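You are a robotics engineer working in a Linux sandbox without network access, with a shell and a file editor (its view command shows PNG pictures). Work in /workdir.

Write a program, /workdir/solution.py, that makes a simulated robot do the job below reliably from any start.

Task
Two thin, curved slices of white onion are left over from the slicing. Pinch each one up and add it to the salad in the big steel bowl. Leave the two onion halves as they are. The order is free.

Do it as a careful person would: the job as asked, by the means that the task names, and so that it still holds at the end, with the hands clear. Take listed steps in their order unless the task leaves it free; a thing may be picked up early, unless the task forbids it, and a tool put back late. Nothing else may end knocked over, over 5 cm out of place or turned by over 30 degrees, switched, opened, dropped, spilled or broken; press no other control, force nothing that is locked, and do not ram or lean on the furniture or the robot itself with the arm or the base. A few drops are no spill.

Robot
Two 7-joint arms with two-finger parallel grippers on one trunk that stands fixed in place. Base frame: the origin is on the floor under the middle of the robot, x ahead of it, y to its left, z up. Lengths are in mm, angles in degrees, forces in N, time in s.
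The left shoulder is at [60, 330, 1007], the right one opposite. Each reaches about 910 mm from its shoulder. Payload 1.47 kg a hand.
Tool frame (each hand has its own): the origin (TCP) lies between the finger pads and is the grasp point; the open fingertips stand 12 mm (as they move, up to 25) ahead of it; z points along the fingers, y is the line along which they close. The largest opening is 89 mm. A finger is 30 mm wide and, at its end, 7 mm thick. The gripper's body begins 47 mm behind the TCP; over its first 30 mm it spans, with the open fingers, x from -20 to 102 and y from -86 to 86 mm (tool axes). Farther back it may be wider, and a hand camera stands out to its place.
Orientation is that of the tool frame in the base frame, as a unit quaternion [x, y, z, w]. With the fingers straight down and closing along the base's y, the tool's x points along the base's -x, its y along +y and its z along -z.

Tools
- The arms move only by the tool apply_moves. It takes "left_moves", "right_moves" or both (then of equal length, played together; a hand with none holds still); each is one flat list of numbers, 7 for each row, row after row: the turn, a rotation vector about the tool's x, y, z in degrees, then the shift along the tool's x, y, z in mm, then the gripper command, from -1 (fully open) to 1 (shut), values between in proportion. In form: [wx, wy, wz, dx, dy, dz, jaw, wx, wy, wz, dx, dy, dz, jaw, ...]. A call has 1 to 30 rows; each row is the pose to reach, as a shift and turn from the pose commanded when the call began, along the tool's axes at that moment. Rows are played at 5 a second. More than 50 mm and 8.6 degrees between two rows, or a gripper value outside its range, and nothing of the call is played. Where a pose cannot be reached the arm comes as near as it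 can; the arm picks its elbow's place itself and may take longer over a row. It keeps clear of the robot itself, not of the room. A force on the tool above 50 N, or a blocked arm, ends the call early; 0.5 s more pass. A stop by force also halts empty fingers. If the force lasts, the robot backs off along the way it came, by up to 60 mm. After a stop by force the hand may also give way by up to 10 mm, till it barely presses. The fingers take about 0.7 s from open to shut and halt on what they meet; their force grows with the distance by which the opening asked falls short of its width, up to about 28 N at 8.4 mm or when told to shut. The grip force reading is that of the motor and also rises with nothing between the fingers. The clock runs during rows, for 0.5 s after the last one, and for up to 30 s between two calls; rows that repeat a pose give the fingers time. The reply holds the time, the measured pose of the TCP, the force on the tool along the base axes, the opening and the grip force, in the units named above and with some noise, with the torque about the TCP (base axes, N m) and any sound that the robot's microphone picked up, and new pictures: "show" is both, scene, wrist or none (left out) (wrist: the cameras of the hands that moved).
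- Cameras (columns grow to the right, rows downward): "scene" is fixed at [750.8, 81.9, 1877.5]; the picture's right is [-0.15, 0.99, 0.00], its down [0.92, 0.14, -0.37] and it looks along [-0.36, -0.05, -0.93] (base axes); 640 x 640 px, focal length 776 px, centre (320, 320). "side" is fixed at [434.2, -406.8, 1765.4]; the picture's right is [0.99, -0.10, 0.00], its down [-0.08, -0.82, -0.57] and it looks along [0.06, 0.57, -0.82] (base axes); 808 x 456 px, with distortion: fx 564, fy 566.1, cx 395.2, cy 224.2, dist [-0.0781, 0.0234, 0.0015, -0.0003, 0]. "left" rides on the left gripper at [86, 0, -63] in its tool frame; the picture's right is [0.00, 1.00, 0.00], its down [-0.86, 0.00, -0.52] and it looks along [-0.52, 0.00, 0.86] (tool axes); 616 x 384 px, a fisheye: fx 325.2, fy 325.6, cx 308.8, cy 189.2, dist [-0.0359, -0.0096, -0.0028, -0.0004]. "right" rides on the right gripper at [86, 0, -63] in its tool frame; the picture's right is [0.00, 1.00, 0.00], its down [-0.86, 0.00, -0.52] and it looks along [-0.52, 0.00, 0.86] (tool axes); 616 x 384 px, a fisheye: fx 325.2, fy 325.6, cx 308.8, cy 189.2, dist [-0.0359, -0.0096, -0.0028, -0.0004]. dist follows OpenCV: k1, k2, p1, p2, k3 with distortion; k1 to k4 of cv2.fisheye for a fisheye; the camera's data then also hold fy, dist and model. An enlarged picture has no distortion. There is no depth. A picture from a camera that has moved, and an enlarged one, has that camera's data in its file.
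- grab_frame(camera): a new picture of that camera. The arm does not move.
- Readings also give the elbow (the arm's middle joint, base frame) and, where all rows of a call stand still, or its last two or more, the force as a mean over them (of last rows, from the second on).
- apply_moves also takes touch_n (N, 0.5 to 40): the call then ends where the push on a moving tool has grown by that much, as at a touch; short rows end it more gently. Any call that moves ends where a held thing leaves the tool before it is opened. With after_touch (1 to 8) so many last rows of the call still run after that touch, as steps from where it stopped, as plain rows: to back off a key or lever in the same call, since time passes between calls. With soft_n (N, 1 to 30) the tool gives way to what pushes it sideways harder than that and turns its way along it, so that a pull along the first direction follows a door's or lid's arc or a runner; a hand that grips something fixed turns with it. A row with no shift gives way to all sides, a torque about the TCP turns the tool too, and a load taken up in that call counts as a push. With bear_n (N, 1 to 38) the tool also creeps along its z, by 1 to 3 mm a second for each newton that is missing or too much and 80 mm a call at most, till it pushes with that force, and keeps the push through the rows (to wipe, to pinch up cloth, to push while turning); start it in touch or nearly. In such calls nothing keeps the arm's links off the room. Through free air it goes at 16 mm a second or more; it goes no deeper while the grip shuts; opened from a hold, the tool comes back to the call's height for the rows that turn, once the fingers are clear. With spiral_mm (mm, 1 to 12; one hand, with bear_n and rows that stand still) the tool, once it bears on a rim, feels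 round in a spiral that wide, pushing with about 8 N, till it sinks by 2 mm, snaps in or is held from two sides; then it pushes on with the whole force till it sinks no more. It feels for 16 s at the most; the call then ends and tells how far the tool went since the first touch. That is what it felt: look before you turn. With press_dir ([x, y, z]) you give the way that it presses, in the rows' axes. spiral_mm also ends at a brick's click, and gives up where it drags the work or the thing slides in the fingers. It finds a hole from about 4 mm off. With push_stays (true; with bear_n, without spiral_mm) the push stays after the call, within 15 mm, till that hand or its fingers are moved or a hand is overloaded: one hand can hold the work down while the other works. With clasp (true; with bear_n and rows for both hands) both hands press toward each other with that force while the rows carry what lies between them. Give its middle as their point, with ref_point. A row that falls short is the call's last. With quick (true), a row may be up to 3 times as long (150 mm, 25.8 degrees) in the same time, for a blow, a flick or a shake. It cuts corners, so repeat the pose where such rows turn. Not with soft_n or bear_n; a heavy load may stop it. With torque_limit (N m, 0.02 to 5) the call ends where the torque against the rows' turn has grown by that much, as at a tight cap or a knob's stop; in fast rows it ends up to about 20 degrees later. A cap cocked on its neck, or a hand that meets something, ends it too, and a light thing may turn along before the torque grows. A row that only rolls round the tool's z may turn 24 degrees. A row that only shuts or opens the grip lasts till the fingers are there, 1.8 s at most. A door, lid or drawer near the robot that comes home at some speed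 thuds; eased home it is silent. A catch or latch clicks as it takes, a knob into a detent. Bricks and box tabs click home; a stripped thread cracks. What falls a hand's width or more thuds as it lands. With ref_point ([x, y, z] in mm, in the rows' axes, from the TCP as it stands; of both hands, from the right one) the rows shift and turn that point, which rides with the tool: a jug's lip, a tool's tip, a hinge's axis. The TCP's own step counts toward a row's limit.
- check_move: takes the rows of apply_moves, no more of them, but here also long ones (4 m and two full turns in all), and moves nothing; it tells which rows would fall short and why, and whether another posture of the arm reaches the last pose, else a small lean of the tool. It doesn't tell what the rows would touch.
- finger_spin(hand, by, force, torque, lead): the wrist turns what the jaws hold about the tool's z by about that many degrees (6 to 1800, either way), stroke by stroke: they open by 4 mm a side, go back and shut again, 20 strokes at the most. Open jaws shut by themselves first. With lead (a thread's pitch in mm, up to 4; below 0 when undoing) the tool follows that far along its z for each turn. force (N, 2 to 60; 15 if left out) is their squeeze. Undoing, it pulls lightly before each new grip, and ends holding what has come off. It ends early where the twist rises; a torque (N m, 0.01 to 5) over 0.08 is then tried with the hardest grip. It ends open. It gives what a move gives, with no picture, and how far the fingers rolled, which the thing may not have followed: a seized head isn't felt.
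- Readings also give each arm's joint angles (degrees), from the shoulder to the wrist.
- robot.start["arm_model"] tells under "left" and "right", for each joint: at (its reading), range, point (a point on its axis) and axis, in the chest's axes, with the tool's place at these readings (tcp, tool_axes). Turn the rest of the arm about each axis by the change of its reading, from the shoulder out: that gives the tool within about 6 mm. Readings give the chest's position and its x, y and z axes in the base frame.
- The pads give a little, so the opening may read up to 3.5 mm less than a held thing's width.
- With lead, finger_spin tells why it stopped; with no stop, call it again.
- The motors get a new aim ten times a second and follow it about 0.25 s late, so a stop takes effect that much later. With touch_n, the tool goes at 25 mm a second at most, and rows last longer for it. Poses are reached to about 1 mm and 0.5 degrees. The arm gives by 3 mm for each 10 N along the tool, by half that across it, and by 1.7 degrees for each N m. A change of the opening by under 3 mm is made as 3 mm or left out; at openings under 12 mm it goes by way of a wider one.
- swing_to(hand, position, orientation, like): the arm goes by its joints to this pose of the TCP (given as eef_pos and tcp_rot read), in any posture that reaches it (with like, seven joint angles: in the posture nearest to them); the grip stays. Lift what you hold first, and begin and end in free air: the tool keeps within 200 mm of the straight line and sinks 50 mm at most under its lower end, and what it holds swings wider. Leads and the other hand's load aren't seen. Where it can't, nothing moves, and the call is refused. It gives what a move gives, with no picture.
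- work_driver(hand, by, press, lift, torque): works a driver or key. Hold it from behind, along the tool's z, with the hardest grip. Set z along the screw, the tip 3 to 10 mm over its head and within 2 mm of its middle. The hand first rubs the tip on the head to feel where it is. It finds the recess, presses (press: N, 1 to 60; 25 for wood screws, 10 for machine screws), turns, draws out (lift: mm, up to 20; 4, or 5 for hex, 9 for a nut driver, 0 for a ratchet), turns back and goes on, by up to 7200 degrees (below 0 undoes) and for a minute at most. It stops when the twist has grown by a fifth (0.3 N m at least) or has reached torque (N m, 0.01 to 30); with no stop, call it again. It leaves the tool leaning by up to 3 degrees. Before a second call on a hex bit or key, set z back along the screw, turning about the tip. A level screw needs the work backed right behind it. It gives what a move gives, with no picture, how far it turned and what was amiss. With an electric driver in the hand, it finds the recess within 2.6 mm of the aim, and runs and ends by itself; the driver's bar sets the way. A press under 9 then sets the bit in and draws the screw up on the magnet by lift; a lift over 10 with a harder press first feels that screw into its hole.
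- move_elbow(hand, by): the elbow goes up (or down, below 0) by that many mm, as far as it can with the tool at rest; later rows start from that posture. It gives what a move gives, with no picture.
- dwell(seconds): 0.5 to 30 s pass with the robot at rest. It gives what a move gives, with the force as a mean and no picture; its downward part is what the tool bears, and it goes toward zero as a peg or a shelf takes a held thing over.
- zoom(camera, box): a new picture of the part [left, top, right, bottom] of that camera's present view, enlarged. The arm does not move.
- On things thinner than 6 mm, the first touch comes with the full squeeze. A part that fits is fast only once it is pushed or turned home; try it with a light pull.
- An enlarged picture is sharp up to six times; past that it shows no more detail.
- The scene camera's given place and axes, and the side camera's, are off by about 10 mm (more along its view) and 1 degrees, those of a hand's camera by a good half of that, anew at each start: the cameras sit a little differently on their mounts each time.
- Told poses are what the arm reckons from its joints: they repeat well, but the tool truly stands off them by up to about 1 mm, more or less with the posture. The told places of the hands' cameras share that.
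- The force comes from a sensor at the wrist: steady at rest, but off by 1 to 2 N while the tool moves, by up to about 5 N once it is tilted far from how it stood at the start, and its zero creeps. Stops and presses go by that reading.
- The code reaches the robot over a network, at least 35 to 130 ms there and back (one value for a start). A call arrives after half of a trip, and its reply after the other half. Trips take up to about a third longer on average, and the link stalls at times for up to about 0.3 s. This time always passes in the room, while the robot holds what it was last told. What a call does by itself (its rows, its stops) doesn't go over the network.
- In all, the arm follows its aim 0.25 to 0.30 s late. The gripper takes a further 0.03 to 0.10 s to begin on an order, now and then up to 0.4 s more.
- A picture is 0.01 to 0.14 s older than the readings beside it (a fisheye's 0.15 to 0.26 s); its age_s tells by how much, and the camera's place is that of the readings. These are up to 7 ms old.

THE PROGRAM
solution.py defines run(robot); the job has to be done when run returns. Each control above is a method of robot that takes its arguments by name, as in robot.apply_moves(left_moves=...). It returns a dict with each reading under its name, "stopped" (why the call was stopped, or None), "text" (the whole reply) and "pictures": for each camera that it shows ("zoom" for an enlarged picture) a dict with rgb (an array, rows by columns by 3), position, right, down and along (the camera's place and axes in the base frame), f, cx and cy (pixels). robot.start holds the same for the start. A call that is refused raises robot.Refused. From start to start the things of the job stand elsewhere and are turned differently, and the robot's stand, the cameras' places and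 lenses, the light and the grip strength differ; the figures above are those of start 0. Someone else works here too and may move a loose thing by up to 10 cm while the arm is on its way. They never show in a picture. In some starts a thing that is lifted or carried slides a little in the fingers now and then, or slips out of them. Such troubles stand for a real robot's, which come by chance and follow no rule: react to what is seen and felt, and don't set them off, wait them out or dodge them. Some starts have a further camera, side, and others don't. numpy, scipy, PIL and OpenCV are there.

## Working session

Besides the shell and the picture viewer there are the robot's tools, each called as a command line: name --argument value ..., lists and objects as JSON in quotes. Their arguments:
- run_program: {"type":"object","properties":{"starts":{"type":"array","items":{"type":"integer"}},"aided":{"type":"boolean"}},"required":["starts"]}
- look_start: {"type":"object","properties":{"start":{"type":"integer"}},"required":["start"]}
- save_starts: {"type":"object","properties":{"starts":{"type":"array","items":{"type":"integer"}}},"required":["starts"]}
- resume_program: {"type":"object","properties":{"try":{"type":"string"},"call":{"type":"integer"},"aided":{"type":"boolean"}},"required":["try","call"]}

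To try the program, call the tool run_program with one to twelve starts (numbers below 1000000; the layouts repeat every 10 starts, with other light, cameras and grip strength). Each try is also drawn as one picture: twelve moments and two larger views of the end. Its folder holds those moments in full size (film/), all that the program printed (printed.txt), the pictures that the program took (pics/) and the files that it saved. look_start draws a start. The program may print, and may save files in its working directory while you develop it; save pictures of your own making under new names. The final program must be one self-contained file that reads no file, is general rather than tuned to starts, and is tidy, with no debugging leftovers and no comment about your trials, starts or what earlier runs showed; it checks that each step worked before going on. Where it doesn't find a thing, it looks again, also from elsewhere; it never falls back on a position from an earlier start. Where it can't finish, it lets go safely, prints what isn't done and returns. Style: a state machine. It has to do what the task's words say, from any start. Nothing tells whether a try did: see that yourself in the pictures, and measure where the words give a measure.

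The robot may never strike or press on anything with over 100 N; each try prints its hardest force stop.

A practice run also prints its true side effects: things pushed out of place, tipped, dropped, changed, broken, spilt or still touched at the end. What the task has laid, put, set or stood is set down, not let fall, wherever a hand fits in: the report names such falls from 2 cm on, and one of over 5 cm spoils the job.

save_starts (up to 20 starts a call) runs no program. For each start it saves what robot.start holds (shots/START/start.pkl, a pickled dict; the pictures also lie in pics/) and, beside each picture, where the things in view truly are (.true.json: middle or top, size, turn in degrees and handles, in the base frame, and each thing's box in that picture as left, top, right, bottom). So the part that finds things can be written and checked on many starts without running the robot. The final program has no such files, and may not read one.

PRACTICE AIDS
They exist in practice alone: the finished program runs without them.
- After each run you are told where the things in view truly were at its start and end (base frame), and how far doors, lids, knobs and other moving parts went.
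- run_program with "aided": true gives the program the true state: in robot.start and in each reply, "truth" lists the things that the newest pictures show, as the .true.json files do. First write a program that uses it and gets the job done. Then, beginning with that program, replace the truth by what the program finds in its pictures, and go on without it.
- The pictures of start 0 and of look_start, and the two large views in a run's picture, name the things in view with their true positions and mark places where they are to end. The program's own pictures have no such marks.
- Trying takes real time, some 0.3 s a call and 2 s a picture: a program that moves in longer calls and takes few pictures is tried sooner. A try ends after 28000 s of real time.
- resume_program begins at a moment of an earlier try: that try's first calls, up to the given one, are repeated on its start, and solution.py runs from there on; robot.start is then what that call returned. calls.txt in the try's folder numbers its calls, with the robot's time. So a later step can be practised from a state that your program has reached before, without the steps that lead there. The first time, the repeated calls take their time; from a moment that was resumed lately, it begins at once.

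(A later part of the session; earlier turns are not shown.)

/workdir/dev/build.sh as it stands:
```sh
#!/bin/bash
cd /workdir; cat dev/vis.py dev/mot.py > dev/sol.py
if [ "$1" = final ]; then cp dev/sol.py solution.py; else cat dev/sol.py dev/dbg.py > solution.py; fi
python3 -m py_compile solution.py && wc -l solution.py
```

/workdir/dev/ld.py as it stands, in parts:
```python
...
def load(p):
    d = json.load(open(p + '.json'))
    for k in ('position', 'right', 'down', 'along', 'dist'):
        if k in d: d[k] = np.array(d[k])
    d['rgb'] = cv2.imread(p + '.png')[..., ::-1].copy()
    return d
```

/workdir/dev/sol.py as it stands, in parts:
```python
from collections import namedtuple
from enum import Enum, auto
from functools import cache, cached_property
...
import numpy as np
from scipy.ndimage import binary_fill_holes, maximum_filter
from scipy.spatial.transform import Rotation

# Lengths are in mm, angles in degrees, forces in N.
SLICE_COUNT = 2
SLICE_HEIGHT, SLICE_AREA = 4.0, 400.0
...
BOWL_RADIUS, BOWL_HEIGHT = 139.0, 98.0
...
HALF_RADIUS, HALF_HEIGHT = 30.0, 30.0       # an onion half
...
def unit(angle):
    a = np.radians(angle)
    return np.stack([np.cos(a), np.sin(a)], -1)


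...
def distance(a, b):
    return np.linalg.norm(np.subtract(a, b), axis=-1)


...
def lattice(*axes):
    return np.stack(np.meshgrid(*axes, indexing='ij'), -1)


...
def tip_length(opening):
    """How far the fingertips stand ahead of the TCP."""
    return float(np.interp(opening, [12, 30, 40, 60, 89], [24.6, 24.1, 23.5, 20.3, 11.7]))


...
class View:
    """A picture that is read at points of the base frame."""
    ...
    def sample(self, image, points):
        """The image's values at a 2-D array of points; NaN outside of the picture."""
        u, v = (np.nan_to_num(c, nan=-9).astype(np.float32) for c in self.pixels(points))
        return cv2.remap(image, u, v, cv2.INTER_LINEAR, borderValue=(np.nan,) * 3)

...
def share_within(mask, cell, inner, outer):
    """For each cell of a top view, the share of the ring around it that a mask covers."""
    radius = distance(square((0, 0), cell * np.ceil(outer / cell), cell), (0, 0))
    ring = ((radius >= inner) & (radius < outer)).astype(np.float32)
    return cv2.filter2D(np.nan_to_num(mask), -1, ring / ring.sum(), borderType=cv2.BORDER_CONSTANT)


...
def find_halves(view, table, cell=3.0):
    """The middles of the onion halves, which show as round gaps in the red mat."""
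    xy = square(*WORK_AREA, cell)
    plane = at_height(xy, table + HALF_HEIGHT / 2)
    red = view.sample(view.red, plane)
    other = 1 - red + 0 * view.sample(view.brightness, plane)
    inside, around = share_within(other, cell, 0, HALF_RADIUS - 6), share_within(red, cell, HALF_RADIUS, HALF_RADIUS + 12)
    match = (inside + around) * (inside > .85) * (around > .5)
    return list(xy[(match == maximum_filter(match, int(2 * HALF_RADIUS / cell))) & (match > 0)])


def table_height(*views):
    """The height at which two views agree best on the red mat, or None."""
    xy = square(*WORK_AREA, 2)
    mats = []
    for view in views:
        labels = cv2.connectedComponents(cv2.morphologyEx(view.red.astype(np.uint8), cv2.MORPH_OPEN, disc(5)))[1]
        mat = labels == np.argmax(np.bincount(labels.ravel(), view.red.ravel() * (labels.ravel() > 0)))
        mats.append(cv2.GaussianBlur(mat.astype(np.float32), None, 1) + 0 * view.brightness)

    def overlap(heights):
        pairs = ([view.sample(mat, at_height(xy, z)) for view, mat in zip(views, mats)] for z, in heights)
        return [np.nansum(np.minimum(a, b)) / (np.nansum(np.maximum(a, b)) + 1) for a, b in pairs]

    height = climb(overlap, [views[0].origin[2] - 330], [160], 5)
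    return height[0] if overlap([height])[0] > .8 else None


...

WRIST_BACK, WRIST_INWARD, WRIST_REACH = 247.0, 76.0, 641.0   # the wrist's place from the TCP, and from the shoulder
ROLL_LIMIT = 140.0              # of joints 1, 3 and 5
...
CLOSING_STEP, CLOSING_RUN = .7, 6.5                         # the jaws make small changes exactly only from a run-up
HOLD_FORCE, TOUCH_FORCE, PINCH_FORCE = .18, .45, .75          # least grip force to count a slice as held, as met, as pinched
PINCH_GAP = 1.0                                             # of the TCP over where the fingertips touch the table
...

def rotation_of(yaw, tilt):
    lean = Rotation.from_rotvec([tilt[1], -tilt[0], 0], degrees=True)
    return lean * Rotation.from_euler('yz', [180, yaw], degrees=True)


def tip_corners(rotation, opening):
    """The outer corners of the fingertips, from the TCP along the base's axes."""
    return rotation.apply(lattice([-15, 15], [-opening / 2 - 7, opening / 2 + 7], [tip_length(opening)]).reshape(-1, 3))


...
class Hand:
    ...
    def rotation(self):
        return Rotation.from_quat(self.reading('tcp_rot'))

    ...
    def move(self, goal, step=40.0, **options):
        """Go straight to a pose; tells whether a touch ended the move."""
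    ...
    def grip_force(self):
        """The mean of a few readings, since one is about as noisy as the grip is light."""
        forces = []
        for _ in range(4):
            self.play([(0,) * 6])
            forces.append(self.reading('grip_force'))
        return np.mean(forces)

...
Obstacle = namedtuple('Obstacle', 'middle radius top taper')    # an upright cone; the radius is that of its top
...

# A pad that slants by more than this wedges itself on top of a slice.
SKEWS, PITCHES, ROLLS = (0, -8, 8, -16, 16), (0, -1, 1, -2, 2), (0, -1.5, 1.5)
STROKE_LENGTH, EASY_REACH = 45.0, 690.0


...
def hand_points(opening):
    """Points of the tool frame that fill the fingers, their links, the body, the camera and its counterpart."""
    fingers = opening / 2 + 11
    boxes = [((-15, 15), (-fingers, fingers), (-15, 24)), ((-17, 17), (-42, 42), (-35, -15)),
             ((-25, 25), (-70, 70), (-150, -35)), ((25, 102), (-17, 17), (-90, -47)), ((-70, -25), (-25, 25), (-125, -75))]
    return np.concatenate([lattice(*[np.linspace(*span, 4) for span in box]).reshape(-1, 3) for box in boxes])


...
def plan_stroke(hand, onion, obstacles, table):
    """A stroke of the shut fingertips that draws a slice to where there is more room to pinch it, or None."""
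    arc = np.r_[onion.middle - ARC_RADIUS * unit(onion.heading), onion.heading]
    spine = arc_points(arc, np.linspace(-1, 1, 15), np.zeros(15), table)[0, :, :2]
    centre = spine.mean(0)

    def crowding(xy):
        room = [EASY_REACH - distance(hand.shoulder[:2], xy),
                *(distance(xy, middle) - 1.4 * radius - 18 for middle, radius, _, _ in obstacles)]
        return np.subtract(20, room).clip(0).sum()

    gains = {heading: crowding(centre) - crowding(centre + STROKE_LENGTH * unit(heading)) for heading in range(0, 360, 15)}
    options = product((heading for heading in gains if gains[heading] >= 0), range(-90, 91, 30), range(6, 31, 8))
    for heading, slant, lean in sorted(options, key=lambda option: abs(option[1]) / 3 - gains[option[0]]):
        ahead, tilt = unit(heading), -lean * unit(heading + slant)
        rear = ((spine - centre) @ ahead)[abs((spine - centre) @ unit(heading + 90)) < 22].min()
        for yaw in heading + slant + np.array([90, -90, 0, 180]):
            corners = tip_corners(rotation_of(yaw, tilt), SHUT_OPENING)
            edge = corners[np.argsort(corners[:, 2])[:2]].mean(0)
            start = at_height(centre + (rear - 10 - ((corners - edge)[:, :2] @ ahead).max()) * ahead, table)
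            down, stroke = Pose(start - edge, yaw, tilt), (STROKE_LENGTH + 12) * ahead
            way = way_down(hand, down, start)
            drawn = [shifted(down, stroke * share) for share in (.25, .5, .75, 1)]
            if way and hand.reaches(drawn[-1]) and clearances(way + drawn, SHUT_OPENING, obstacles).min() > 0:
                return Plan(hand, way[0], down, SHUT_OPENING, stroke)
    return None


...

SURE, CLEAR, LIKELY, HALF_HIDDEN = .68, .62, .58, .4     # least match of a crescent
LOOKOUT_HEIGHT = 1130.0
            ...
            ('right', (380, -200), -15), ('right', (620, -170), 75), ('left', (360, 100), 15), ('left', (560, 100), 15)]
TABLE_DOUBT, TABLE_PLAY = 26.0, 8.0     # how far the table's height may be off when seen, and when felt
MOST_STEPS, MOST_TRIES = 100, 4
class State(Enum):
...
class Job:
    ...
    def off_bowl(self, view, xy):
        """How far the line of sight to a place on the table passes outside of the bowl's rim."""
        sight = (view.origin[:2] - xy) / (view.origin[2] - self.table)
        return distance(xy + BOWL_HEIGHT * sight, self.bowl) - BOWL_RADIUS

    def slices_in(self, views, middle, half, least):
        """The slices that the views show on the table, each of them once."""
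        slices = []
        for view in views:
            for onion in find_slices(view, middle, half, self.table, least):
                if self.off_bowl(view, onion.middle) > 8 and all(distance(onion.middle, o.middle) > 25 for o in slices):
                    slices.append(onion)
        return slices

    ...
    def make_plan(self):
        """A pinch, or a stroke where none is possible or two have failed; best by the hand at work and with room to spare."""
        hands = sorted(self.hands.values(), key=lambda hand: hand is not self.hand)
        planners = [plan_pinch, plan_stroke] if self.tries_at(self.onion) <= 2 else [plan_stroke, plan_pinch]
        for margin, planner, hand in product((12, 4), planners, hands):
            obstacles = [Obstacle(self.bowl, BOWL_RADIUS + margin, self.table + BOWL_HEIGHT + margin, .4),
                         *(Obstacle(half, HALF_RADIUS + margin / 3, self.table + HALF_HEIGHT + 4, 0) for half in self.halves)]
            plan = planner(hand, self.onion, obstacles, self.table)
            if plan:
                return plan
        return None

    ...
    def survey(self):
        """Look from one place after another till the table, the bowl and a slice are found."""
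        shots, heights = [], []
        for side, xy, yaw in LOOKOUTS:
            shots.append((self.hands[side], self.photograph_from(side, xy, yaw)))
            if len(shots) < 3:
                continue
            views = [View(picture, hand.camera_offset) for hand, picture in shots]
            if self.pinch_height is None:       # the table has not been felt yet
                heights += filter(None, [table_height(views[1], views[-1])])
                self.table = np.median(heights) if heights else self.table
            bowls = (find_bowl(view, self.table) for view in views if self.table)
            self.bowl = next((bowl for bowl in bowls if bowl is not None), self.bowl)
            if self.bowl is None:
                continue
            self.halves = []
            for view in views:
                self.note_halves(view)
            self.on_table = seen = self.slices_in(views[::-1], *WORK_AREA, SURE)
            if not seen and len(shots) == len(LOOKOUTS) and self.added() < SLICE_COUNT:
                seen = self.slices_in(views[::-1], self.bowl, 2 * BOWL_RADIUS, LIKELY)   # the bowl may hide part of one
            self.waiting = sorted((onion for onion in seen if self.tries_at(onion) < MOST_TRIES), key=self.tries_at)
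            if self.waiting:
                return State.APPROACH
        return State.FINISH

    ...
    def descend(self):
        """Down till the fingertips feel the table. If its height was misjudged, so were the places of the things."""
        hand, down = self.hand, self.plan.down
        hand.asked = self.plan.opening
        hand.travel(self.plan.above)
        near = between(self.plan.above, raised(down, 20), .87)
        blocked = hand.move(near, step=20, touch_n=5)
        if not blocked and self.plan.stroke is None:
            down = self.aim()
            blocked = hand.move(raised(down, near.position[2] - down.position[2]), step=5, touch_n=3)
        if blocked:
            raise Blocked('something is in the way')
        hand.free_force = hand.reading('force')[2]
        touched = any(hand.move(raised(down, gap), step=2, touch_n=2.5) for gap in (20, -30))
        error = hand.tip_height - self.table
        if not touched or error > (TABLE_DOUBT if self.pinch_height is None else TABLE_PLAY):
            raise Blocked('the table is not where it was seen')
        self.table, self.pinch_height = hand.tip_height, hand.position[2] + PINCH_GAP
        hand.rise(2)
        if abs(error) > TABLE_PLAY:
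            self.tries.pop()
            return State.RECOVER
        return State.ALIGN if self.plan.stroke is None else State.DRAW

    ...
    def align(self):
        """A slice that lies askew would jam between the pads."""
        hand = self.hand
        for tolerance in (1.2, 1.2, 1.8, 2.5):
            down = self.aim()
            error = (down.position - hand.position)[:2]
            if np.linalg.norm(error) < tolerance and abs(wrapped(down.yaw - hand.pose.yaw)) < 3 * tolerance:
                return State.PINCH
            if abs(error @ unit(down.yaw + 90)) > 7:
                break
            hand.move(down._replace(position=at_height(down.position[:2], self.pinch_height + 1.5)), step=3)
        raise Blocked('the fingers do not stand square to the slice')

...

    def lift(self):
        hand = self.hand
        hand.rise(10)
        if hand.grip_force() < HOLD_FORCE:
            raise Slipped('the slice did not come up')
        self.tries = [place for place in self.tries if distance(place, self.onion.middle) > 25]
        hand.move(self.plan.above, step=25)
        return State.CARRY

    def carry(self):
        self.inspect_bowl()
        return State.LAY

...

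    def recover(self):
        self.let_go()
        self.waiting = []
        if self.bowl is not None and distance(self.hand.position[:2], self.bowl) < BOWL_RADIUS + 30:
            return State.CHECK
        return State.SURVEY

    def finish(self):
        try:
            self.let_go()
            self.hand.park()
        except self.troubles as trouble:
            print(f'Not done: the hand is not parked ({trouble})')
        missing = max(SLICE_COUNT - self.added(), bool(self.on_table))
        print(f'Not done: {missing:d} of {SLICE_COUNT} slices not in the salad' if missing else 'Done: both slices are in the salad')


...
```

```bash
cd /workdir/dev; cp mot.py mot_v5.py; cp vis.py vis_v5.py; python3 - <<'E'
def edit(name, pairs):
    s=open(name).read()
    for a,b in pairs:
        assert s.count(a)==1,(s.count(a),a)
        s=s.replace(a,b)
    open(name,'w').write(s)

edit('vis.py',[
('from collections import namedtuple\n','''"""Pinch up the two loose slices of onion and add them to the salad in the steel bowl.

The job is a state machine:

    SURVEY -> APPROACH -> DESCEND -> ALIGN -> PINCH -> LIFT -> CARRY -> LAY -> CHECK -> APPROACH or FINISH

A slice that cannot be pinched where it lies is first slid into the open: DESCEND -> DRAW.
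That, and any step that fails, leads through RECOVER to a new look at the table.

Lengths are in mm, angles in degrees, forces in N.
"""
from collections import namedtuple
'''),
('# Lengths are in mm, angles in degrees, forces in N.\nSLICE_COUNT','SLICE_COUNT'),
("""    return rotation.apply(lattice""" if 0 else "    inside, around = share_within(other, cell, 0, HALF_RADIUS - 6), share_within(red, cell, HALF_RADIUS, HALF_RADIUS + 12)\n",
 "    inside = share_within(other, cell, 0, HALF_RADIUS - 6)\n    around = share_within(red, cell, HALF_RADIUS, HALF_RADIUS + 12)\n"),
("from scipy.ndimage import binary_fill_holes, maximum_filter","from scipy.ndimage import maximum_filter"),
("    other = 1 - red + 0 * view.sample(view.brightness, plane)\n","    other = np.where(np.isnan(view.sample(view.brightness, plane)), 0, 1 - red)\n"),
("        mats.append(cv2.GaussianBlur(mat.astype(np.float32), None, 1) + 0 * view.brightness)\n",
 "        mats.append(np.where(np.isnan(view.brightness), np.nan, cv2.GaussianBlur(mat.astype(np.float32), None, 1)))\n"),
])

s=open('mot.py').read()
a,b=s.index('WRIST_BACK, WRIST_INWARD'),s.index('def rotation_of')
s=s[:a]+'''WRIST_BACK, WRIST_INWARD = 247.0, 76.0      # the wrist's place from the TCP
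WRIST_REACH = 641.0                         # from the shoulder
ROLL_LIMIT = 140.0                          # of joints 1, 3 and 5
TWIST_LIMIT = 25.0                          # the last joint ends where the camera faces this near to straight outward
DESCENT_OPENING, HOLD_OPENING, RELEASE_OPENING, SHUT_OPENING = 30.0, 11.0, 22.0, 4.0
FIRST_OPENING, LEAST_OPENING = 14.0, 6.5    # between these, the pads feel for the slice
CLOSING_STEP, CLOSING_RUN = .7, 6.5         # the jaws make small changes exactly only from a run-up
HOLD_FORCE, MEET_FORCE, PINCH_FORCE = .18, .45, .75     # least grip force for a slice held, met, pinched
PINCH_GAP = 1.0                             # of the fingertips over the table, in a pinch
TRAVEL_HEIGHT = BOWL_HEIGHT + 40            # of the fingertips over the table, between places


class Trouble(Exception):
    """A step did not work."""


class Slipped(Trouble):
    """The slice has left the fingers."""


'''+s[b:]
s=s.replace('TOUCH_FORCE','MEET_FORCE').replace('Blocked','Trouble').replace('(Slipped, Trouble, robot.Refused)','(Trouble, robot.Refused)')
open('mot.py','w').write(s)
edit('mot.py',[
("    return rotation.apply(lattice([-15, 15], [-opening / 2 - 7, opening / 2 + 7], [tip_length(opening)]).reshape(-1, 3))\n",
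 "    side = opening / 2 + 7\n    return rotation.apply(lattice([-15, 15], [-side, side], [tip_length(opening)]).reshape(-1, 3))\n"),
("# A pad that slants by more than this wedges itself on top of a slice.\n",
 "# The turn off square and the leans allowed in a pinch; a pad that slants more rides up on the slice.\n"),
("STROKE_LENGTH, EASY_REACH = 45.0, 690.0\n","STROKE_LENGTH = 45.0\nEASY_REACH = 690.0                          # of an upright hand, from its shoulder\n"),
("""    boxes = [((-15, 15), (-fingers, fingers), (-15, 24)), ((-17, 17), (-42, 42), (-35, -15)),
             ((-25, 25), (-70, 70), (-150, -35)), ((25, 102), (-17, 17), (-90, -47)), ((-70, -25), (-25, 25), (-125, -75))]
""","""    boxes = [((-15, 15), (-fingers, fingers), (-15, 24)), ((-17, 17), (-42, 42), (-35, -15)),
             ((-25, 25), (-70, 70), (-150, -35)), ((25, 102), (-17, 17), (-90, -47)),
             ((-70, -25), (-25, 25), (-125, -75))]
"""),
("""    gains = {heading: crowding(centre) - crowding(centre + STROKE_LENGTH * unit(heading)) for heading in range(0, 360, 15)}
""","""    gains = {heading: crowding(centre) - crowding(centre + STROKE_LENGTH * unit(heading))
             for heading in range(0, 360, 15)}
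"""),
("SURE, CLEAR, LIKELY, HALF_HIDDEN = .68, .62, .58, .4     # least match of a crescent","SURE, CLEAR, LIKELY, HALF_HIDDEN = .68, .62, .58, .4    # least match of a crescent"),
("TABLE_DOUBT, TABLE_PLAY = 26.0, 8.0     # how far","TABLE_DOUBT, TABLE_PLAY = 26.0, 8.0         # how far"),
('''        """A pinch, or a stroke where none is possible or two have failed; best by the hand at work and with room to spare."""
''','''        """A pinch, or a stroke where none is possible or two have failed; if it can be, with room to spare."""
'''),
("""            obstacles = [Obstacle(self.bowl, BOWL_RADIUS + margin, self.table + BOWL_HEIGHT + margin, .4),
                         *(Obstacle(half, HALF_RADIUS + margin / 3, self.table + HALF_HEIGHT + 4, 0) for half in self.halves)]
            plan = planner(hand, self.onion, obstacles, self.table)
""","""            bowl = Obstacle(self.bowl, BOWL_RADIUS + margin, self.table + BOWL_HEIGHT + margin, .4)
            halves = [Obstacle(xy, HALF_RADIUS + margin / 3, self.table + HALF_HEIGHT + 4, 0) for xy in self.halves]
            plan = planner(hand, self.onion, [bowl, *halves], self.table)
"""),
("""                if self.off_bowl(view, onion.middle) > 8 and all(distance(onion.middle, o.middle) > 25 for o in slices):
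""","""                is_new = all(distance(onion.middle, other.middle) > 25 for other in slices)
                if is_new and self.off_bowl(view, onion.middle) > 8:
"""),
("""                seen = self.slices_in(views[::-1], self.bowl, 2 * BOWL_RADIUS, LIKELY)   # the bowl may hide part of one
""","""                seen = self.slices_in(views[::-1], self.bowl, 2 * BOWL_RADIUS, LIKELY)  # the bowl may half hide one
"""),
("""    def lift(self):
        hand = self.hand
""",'''    def lift(self):
        """Up to where the hand passes over the bowl, making sure that the slice comes along."""
        hand = self.hand
'''),
("""        hand.move(self.plan.above, step=25)
        return State.CARRY
""","""        hand.move(self.plan.above, step=25)
        if hand.grip_force() < HOLD_FORCE:
            raise Trouble('the slice is no longer felt')
        return State.CARRY
"""),
("""    def carry(self):
""",'''    def carry(self):
        """To the bowl, wherever it now stands."""
'''),
("""    def recover(self):
""",'''    def recover(self):
        """Get clear, then look anew: first into the bowl, if the hand is over it."""
'''),
("""    def finish(self):
""",'''    def finish(self):
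        """Take the hand out of the way and report."""
'''),
('''        """A slice that lies askew would jam between the pads."""
''','''        """Centre the fingers on the slice and square to it, since one that lies askew jams between the pads."""
'''),
("""        print(f'Not done: {missing:d} of {SLICE_COUNT} slices not in the salad' if missing else 'Done: both slices are in the salad')
""","""        if missing:
            print(f'Not done: {missing:d} of {SLICE_COUNT} slices not in the salad')
        else:
            print('Done: both slices are in the salad')
"""),
("""        blocked = hand.move(near, step=20, touch_n=5)""","""        blocked = hand.move(near, step=20, touch_n=5)"""),
])
E
./build.sh final; awk 'length>120{print FILENAME": "FNR": "length}' ../solution.py; python3 -m pyflakes ../solution.py 2>&1 | head; python3 - <<'E'
import pickle,sys
sys.path.insert(0,'/workdir/dev')
import importlib, numpy as np
import sol, vis_v5
for r in ('036_start1','036_start6','033_start5002'):
    V=pickle.load(open(f'/workdir/runs/{r}/views.pkl','rb'))[:3]
    for m in (sol,vis_v5):
        vs=[m.View(v['pic'],V[2]['off']) for v in V]
        h=m.table_height(vs[1],vs[2]); print(round(h,2),[np.round(x).tolist() for v in vs for x in m.find_halves(v,h)])
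E
```

```text
982 solution.py
python3.13: No module named pyflakes
882.77 [[756.0, -21.0], [801.0, -120.0], [762.0, -30.0], [792.0, -114.0], [768.0, -24.0], [795.0, -117.0]]
882.77 [[756.0, -21.0], [801.0, -120.0], [762.0, -30.0], [792.0, -114.0], [768.0, -24.0], [795.0, -117.0]]
880.02 [[795.0, -117.0], [840.0, -219.0], [813.0, -126.0], [840.0, -216.0], [918.0, -309.0], [807.0, -120.0], [837.0, -219.0], [852.0, -297.0]]
880.02 [[795.0, -117.0], [840.0, -219.0], [813.0, -126.0], [840.0, -216.0], [918.0, -309.0], [807.0, -120.0], [837.0, -219.0], [852.0, -297.0]]
879.55 [[705.0, -117.0], [738.0, -216.0], [717.0, -126.0], [738.0, -216.0], [825.0, -306.0], [714.0, -120.0], [738.0, -216.0]]
879.55 [[705.0, -117.0], [738.0, -216.0], [717.0, -126.0], [738.0, -216.0], [825.0, -306.0], [714.0, -120.0], [738.0, -216.0]]
```

```bash
cd /workdir; python3 - <<'E'
import ast,re,collections
src=open('solution.py').read()
words=collections.Counter(re.findall(r'[A-Za-z_][A-Za-z_0-9]*',src))
t=ast.parse(src)
names=set()
for n in ast.walk(t):
    if isinstance(n,(ast.FunctionDef,ast.ClassDef)): names.add(n.name)
    elif isinstance(n,ast.Name) and isinstance(n.ctx,ast.Store): names.add(n.id)
    elif isinstance(n,ast.Attribute) and isinstance(n.ctx,ast.Store): names.add(n.attr)
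    elif isinstance(n,ast.alias): names.add(n.asname or n.name)
print([n for n in names if words[n]<2])
E
sed -n '/^# -* the job/,$p' solution.py | sed -n '150,345p'
```

```text
['align', 'approach', 'recover', 'draw', 'descend', 'carry', 'check', 'lift']
        raise Trouble('the bowl is not to be seen')

    def inspect_bowl(self):
        """Look into the bowl from two places over it, and follow it if it has been moved."""
        hand = self.hand
        for _ in range(4):
            yaw = hand.azimuth(self.bowl) + np.clip(hand.twist(hand.pose), 90, 270)
            targets = [self.bowl + 25 * unit(yaw) + aside * unit(yaw + 90) for aside in (-25, 25)]
            posts = [hand.pointing(at_height(xy, self.table + SALAD_HEIGHT), yaw, TRAVEL_HEIGHT - SALAD_HEIGHT + 10)
                     for xy in targets]
            self.bowl_views = []
            for post in sorted(posts, key=lambda post: distance(post.position, hand.position)):
                hand.travel(post, step=30)
                self.bowl_views.append(hand.look())
            bowl = find_bowl(self.bowl_views[-1], self.table)
            if bowl is not None and distance(bowl, self.bowl) < 28:
                return
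            self.bowl = self.look_for_bowl() if bowl is None else bowl
        raise Trouble('the bowl is not under the hand')

    def let_go(self):
        """Open the fingers and withdraw; a slice that they may still hold is put back first."""
        hand = self.hand
        if self.holding:
            self.holding = False
            hand.withdraw(self.table)
            hand.travel(self.plan.above)
            if not hand.move(raised(self.plan.down, 20), step=20, touch_n=5):
                hand.move(raised(self.plan.down, 4), touch_n=3)
        if SHUT_OPENING < hand.asked < RELEASE_OPENING:
            hand.set_opening(RELEASE_OPENING)
        if self.table is not None:
            hand.withdraw(self.table)
        hand.set_opening(FULL_OPENING)

    # ---- states

    def survey(self):
        """Look from one place after another till the table, the bowl and a slice are found."""
        shots, heights = [], []
        for side, xy, yaw in LOOKOUTS:
            shots.append((self.hands[side], self.photograph_from(side, xy, yaw)))
            if len(shots) < 3:
                continue
            views = [View(picture, hand.camera_offset) for hand, picture in shots]
            if self.pinch_height is None:       # the table has not been felt yet
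                heights += filter(None, [table_height(views[1], views[-1])])
                self.table = np.median(heights) if heights else self.table
            bowls = (find_bowl(view, self.table) for view in views if self.table)
            self.bowl = next((bowl for bowl in bowls if bowl is not None), self.bowl)
            if self.bowl is None:
                continue
            self.halves = []
            for view in views:
                self.note_halves(view)
            self.on_table = seen = self.slices_in(views[::-1], *WORK_AREA, SURE)
            if not seen and len(shots) == len(LOOKOUTS) and self.added() < SLICE_COUNT:
                seen = self.slices_in(views[::-1], self.bowl, 2 * BOWL_RADIUS, LIKELY)  # the bowl may half hide one
            self.waiting = sorted((onion for onion in seen if self.tries_at(onion) < MOST_TRIES), key=self.tries_at)
            if self.waiting:
                return State.APPROACH
        return State.FINISH

    def approach(self):
        """Hover over the next slice, and follow it if it has been moved."""
        if not self.waiting:
            return State.SURVEY
        self.onion = self.waiting.pop(0)
        self.tries.append(self.onion.middle)
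        self.plan = self.make_plan()
        for _ in range(4):
            if self.plan is None:
                break
            self.use(self.plan.hand)
            self.hand.asked = FULL_OPENING
            self.hand.travel(self.plan.above)
            if self.bowl_has_moved():
                return State.SURVEY
            view, expected = self.hand.look(), self.onion.middle
            self.note_halves(view)
            found = self.slices_in([view], expected, 160, CLEAR)
            if not found:
                break
            self.onion = min(found, key=lambda onion: distance(onion.middle, expected))
            self.plan = self.make_plan()
            if self.plan and self.plan.hand is self.hand and distance(self.onion.middle, expected) < 25:
                return State.DESCEND
        self.tries.append(self.onion.middle)
        return State.APPROACH

    def descend(self):
        """Down till the fingertips feel the table. If its height was misjudged, so were the places of the things."""
        hand, down = self.hand, self.plan.down
        hand.asked = self.plan.opening
        hand.travel(self.plan.above)
        near = between(self.plan.above, raised(down, 20), .87)
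        blocked = hand.move(near, step=20, touch_n=5)
        if not blocked and self.plan.stroke is None:
            down = self.aim()
            blocked = hand.move(raised(down, near.position[2] - down.position[2]), step=5, touch_n=3)
        if blocked:
            raise Trouble('something is in the way')
        hand.free_force = hand.reading('force')[2]
        touched = any(hand.move(raised(down, gap), step=2, touch_n=2.5) for gap in (20, -30))
        error = hand.tip_height - self.table
        if not touched or error > (TABLE_DOUBT if self.pinch_height is None else TABLE_PLAY):
            raise Trouble('the table is not where it was seen')
        self.table, self.pinch_height = hand.tip_height, hand.position[2] + PINCH_GAP
        hand.rise(2)
        if abs(error) > TABLE_PLAY:
            self.tries.pop()
            return State.RECOVER
        return State.ALIGN if self.plan.stroke is None else State.DRAW

    def draw(self):
        """Slide a slice that cannot be pinched where it lies."""
        hand = self.hand
        hand.level(self.pinch_height + .5)
        hand.move(shifted(hand.pose, self.plan.stroke), step=5, touch_n=3)
        return State.RECOVER

    def align(self):
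        """Centre the fingers on the slice and square to it, since one that lies askew jams between the pads."""
        hand = self.hand
        for tolerance in (1.2, 1.2, 1.8, 2.5):
            down = self.aim()
            error = (down.position - hand.position)[:2]
            if np.linalg.norm(error) < tolerance and abs(wrapped(down.yaw - hand.pose.yaw)) < 3 * tolerance:
                return State.PINCH
            if abs(error @ unit(down.yaw + 90)) > 7:
                break
            hand.move(down._replace(position=at_height(down.position[:2], self.pinch_height + 1.5)), step=3)
        raise Trouble('the fingers do not stand square to the slice')

    def pinch(self):
        """Close a little farther each time till the pads feel the slice.

        The jaws would crush it if the opening asked lay a millimetre under its width.
        """
        opening = FIRST_OPENING
        while opening > LEAST_OPENING:
            force = self.close_to(opening)
            if force > PINCH_FORCE:
                self.holding = True
                return State.LIFT
            step = CLOSING_STEP / 2 if force > MEET_FORCE else CLOSING_STEP
            opening = min(self.hand.reading('width') - step, opening - .1)
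        raise Trouble('the pads feel no slice')

    def lift(self):
        """Up to where the hand passes over the bowl, making sure that the slice comes along."""
        hand = self.hand
        hand.rise(10)
        if hand.grip_force() < HOLD_FORCE:
            raise Slipped('the slice did not come up')
        self.tries = [place for place in self.tries if distance(place, self.onion.middle) > 25]
        hand.move(self.plan.above, step=25)
        if hand.grip_force() < HOLD_FORCE:
            raise Trouble('the slice is no longer felt')
        return State.CARRY

    def carry(self):
        """To the bowl, wherever it now stands."""
        self.inspect_bowl()
        return State.LAY

    def lay(self):
        """Let go just over the flattest free spot of the salad, also if so light a grip is no longer felt."""
        hand, yaw = self.hand, self.hand.pose.yaw
        xy = square(self.bowl, 70, 1.5)
        heights = salad_heights(self.bowl_views, xy, self.table)

        def under(spot):
            return heights[(abs((xy - spot) @ unit(yaw)) < 32) & (abs((xy - spot) @ unit(yaw + 90)) < 14)]

        def cost(spot):
            crowding = sum(max(0, 30 - distance(spot, other)) for other in self.laid)
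            return np.percentile(under(spot), 97) - np.median(under(spot)) + crowding + distance(spot, self.bowl) / 8

        spot = min((self.bowl + a * unit(yaw) + b * unit(yaw + 90)
                    for a, b in product(range(-5, 16, 5), range(-30, 31, 5))), key=cost)
        low = hand.pointing(at_height(spot, np.percentile(under(spot), 97) + 4), yaw)
        if not hand.move(raised(low, 20), step=15, touch_n=4):
            hand.move(low, step=2, touch_n=2)
        if hand.grip_force() > HOLD_FORCE:
            self.laid.append(spot)
        hand.set_opening(RELEASE_OPENING)
        self.holding = False
        hand.rise(25)
        return State.CHECK

    def check(self):
        """Count the slices in the salad. Unless both were laid and are seen there, the search goes on."""
        self.let_go()
        self.inspect_bowl()
        self.in_bowl = max(count_in_salad(view, self.bowl, self.table) for view in self.bowl_views)
```

```bash
cd /workdir/dev; sed -i 's/^        near = between(self.plan.above, raised(down, 20), .87)$/        near = between(self.plan.above, raised(down, 20), .87)      # still clear of a table that is misjudged/' mot.py; ./build.sh; awk 'length>120' sol.py
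```

```text
1036 solution.py
```

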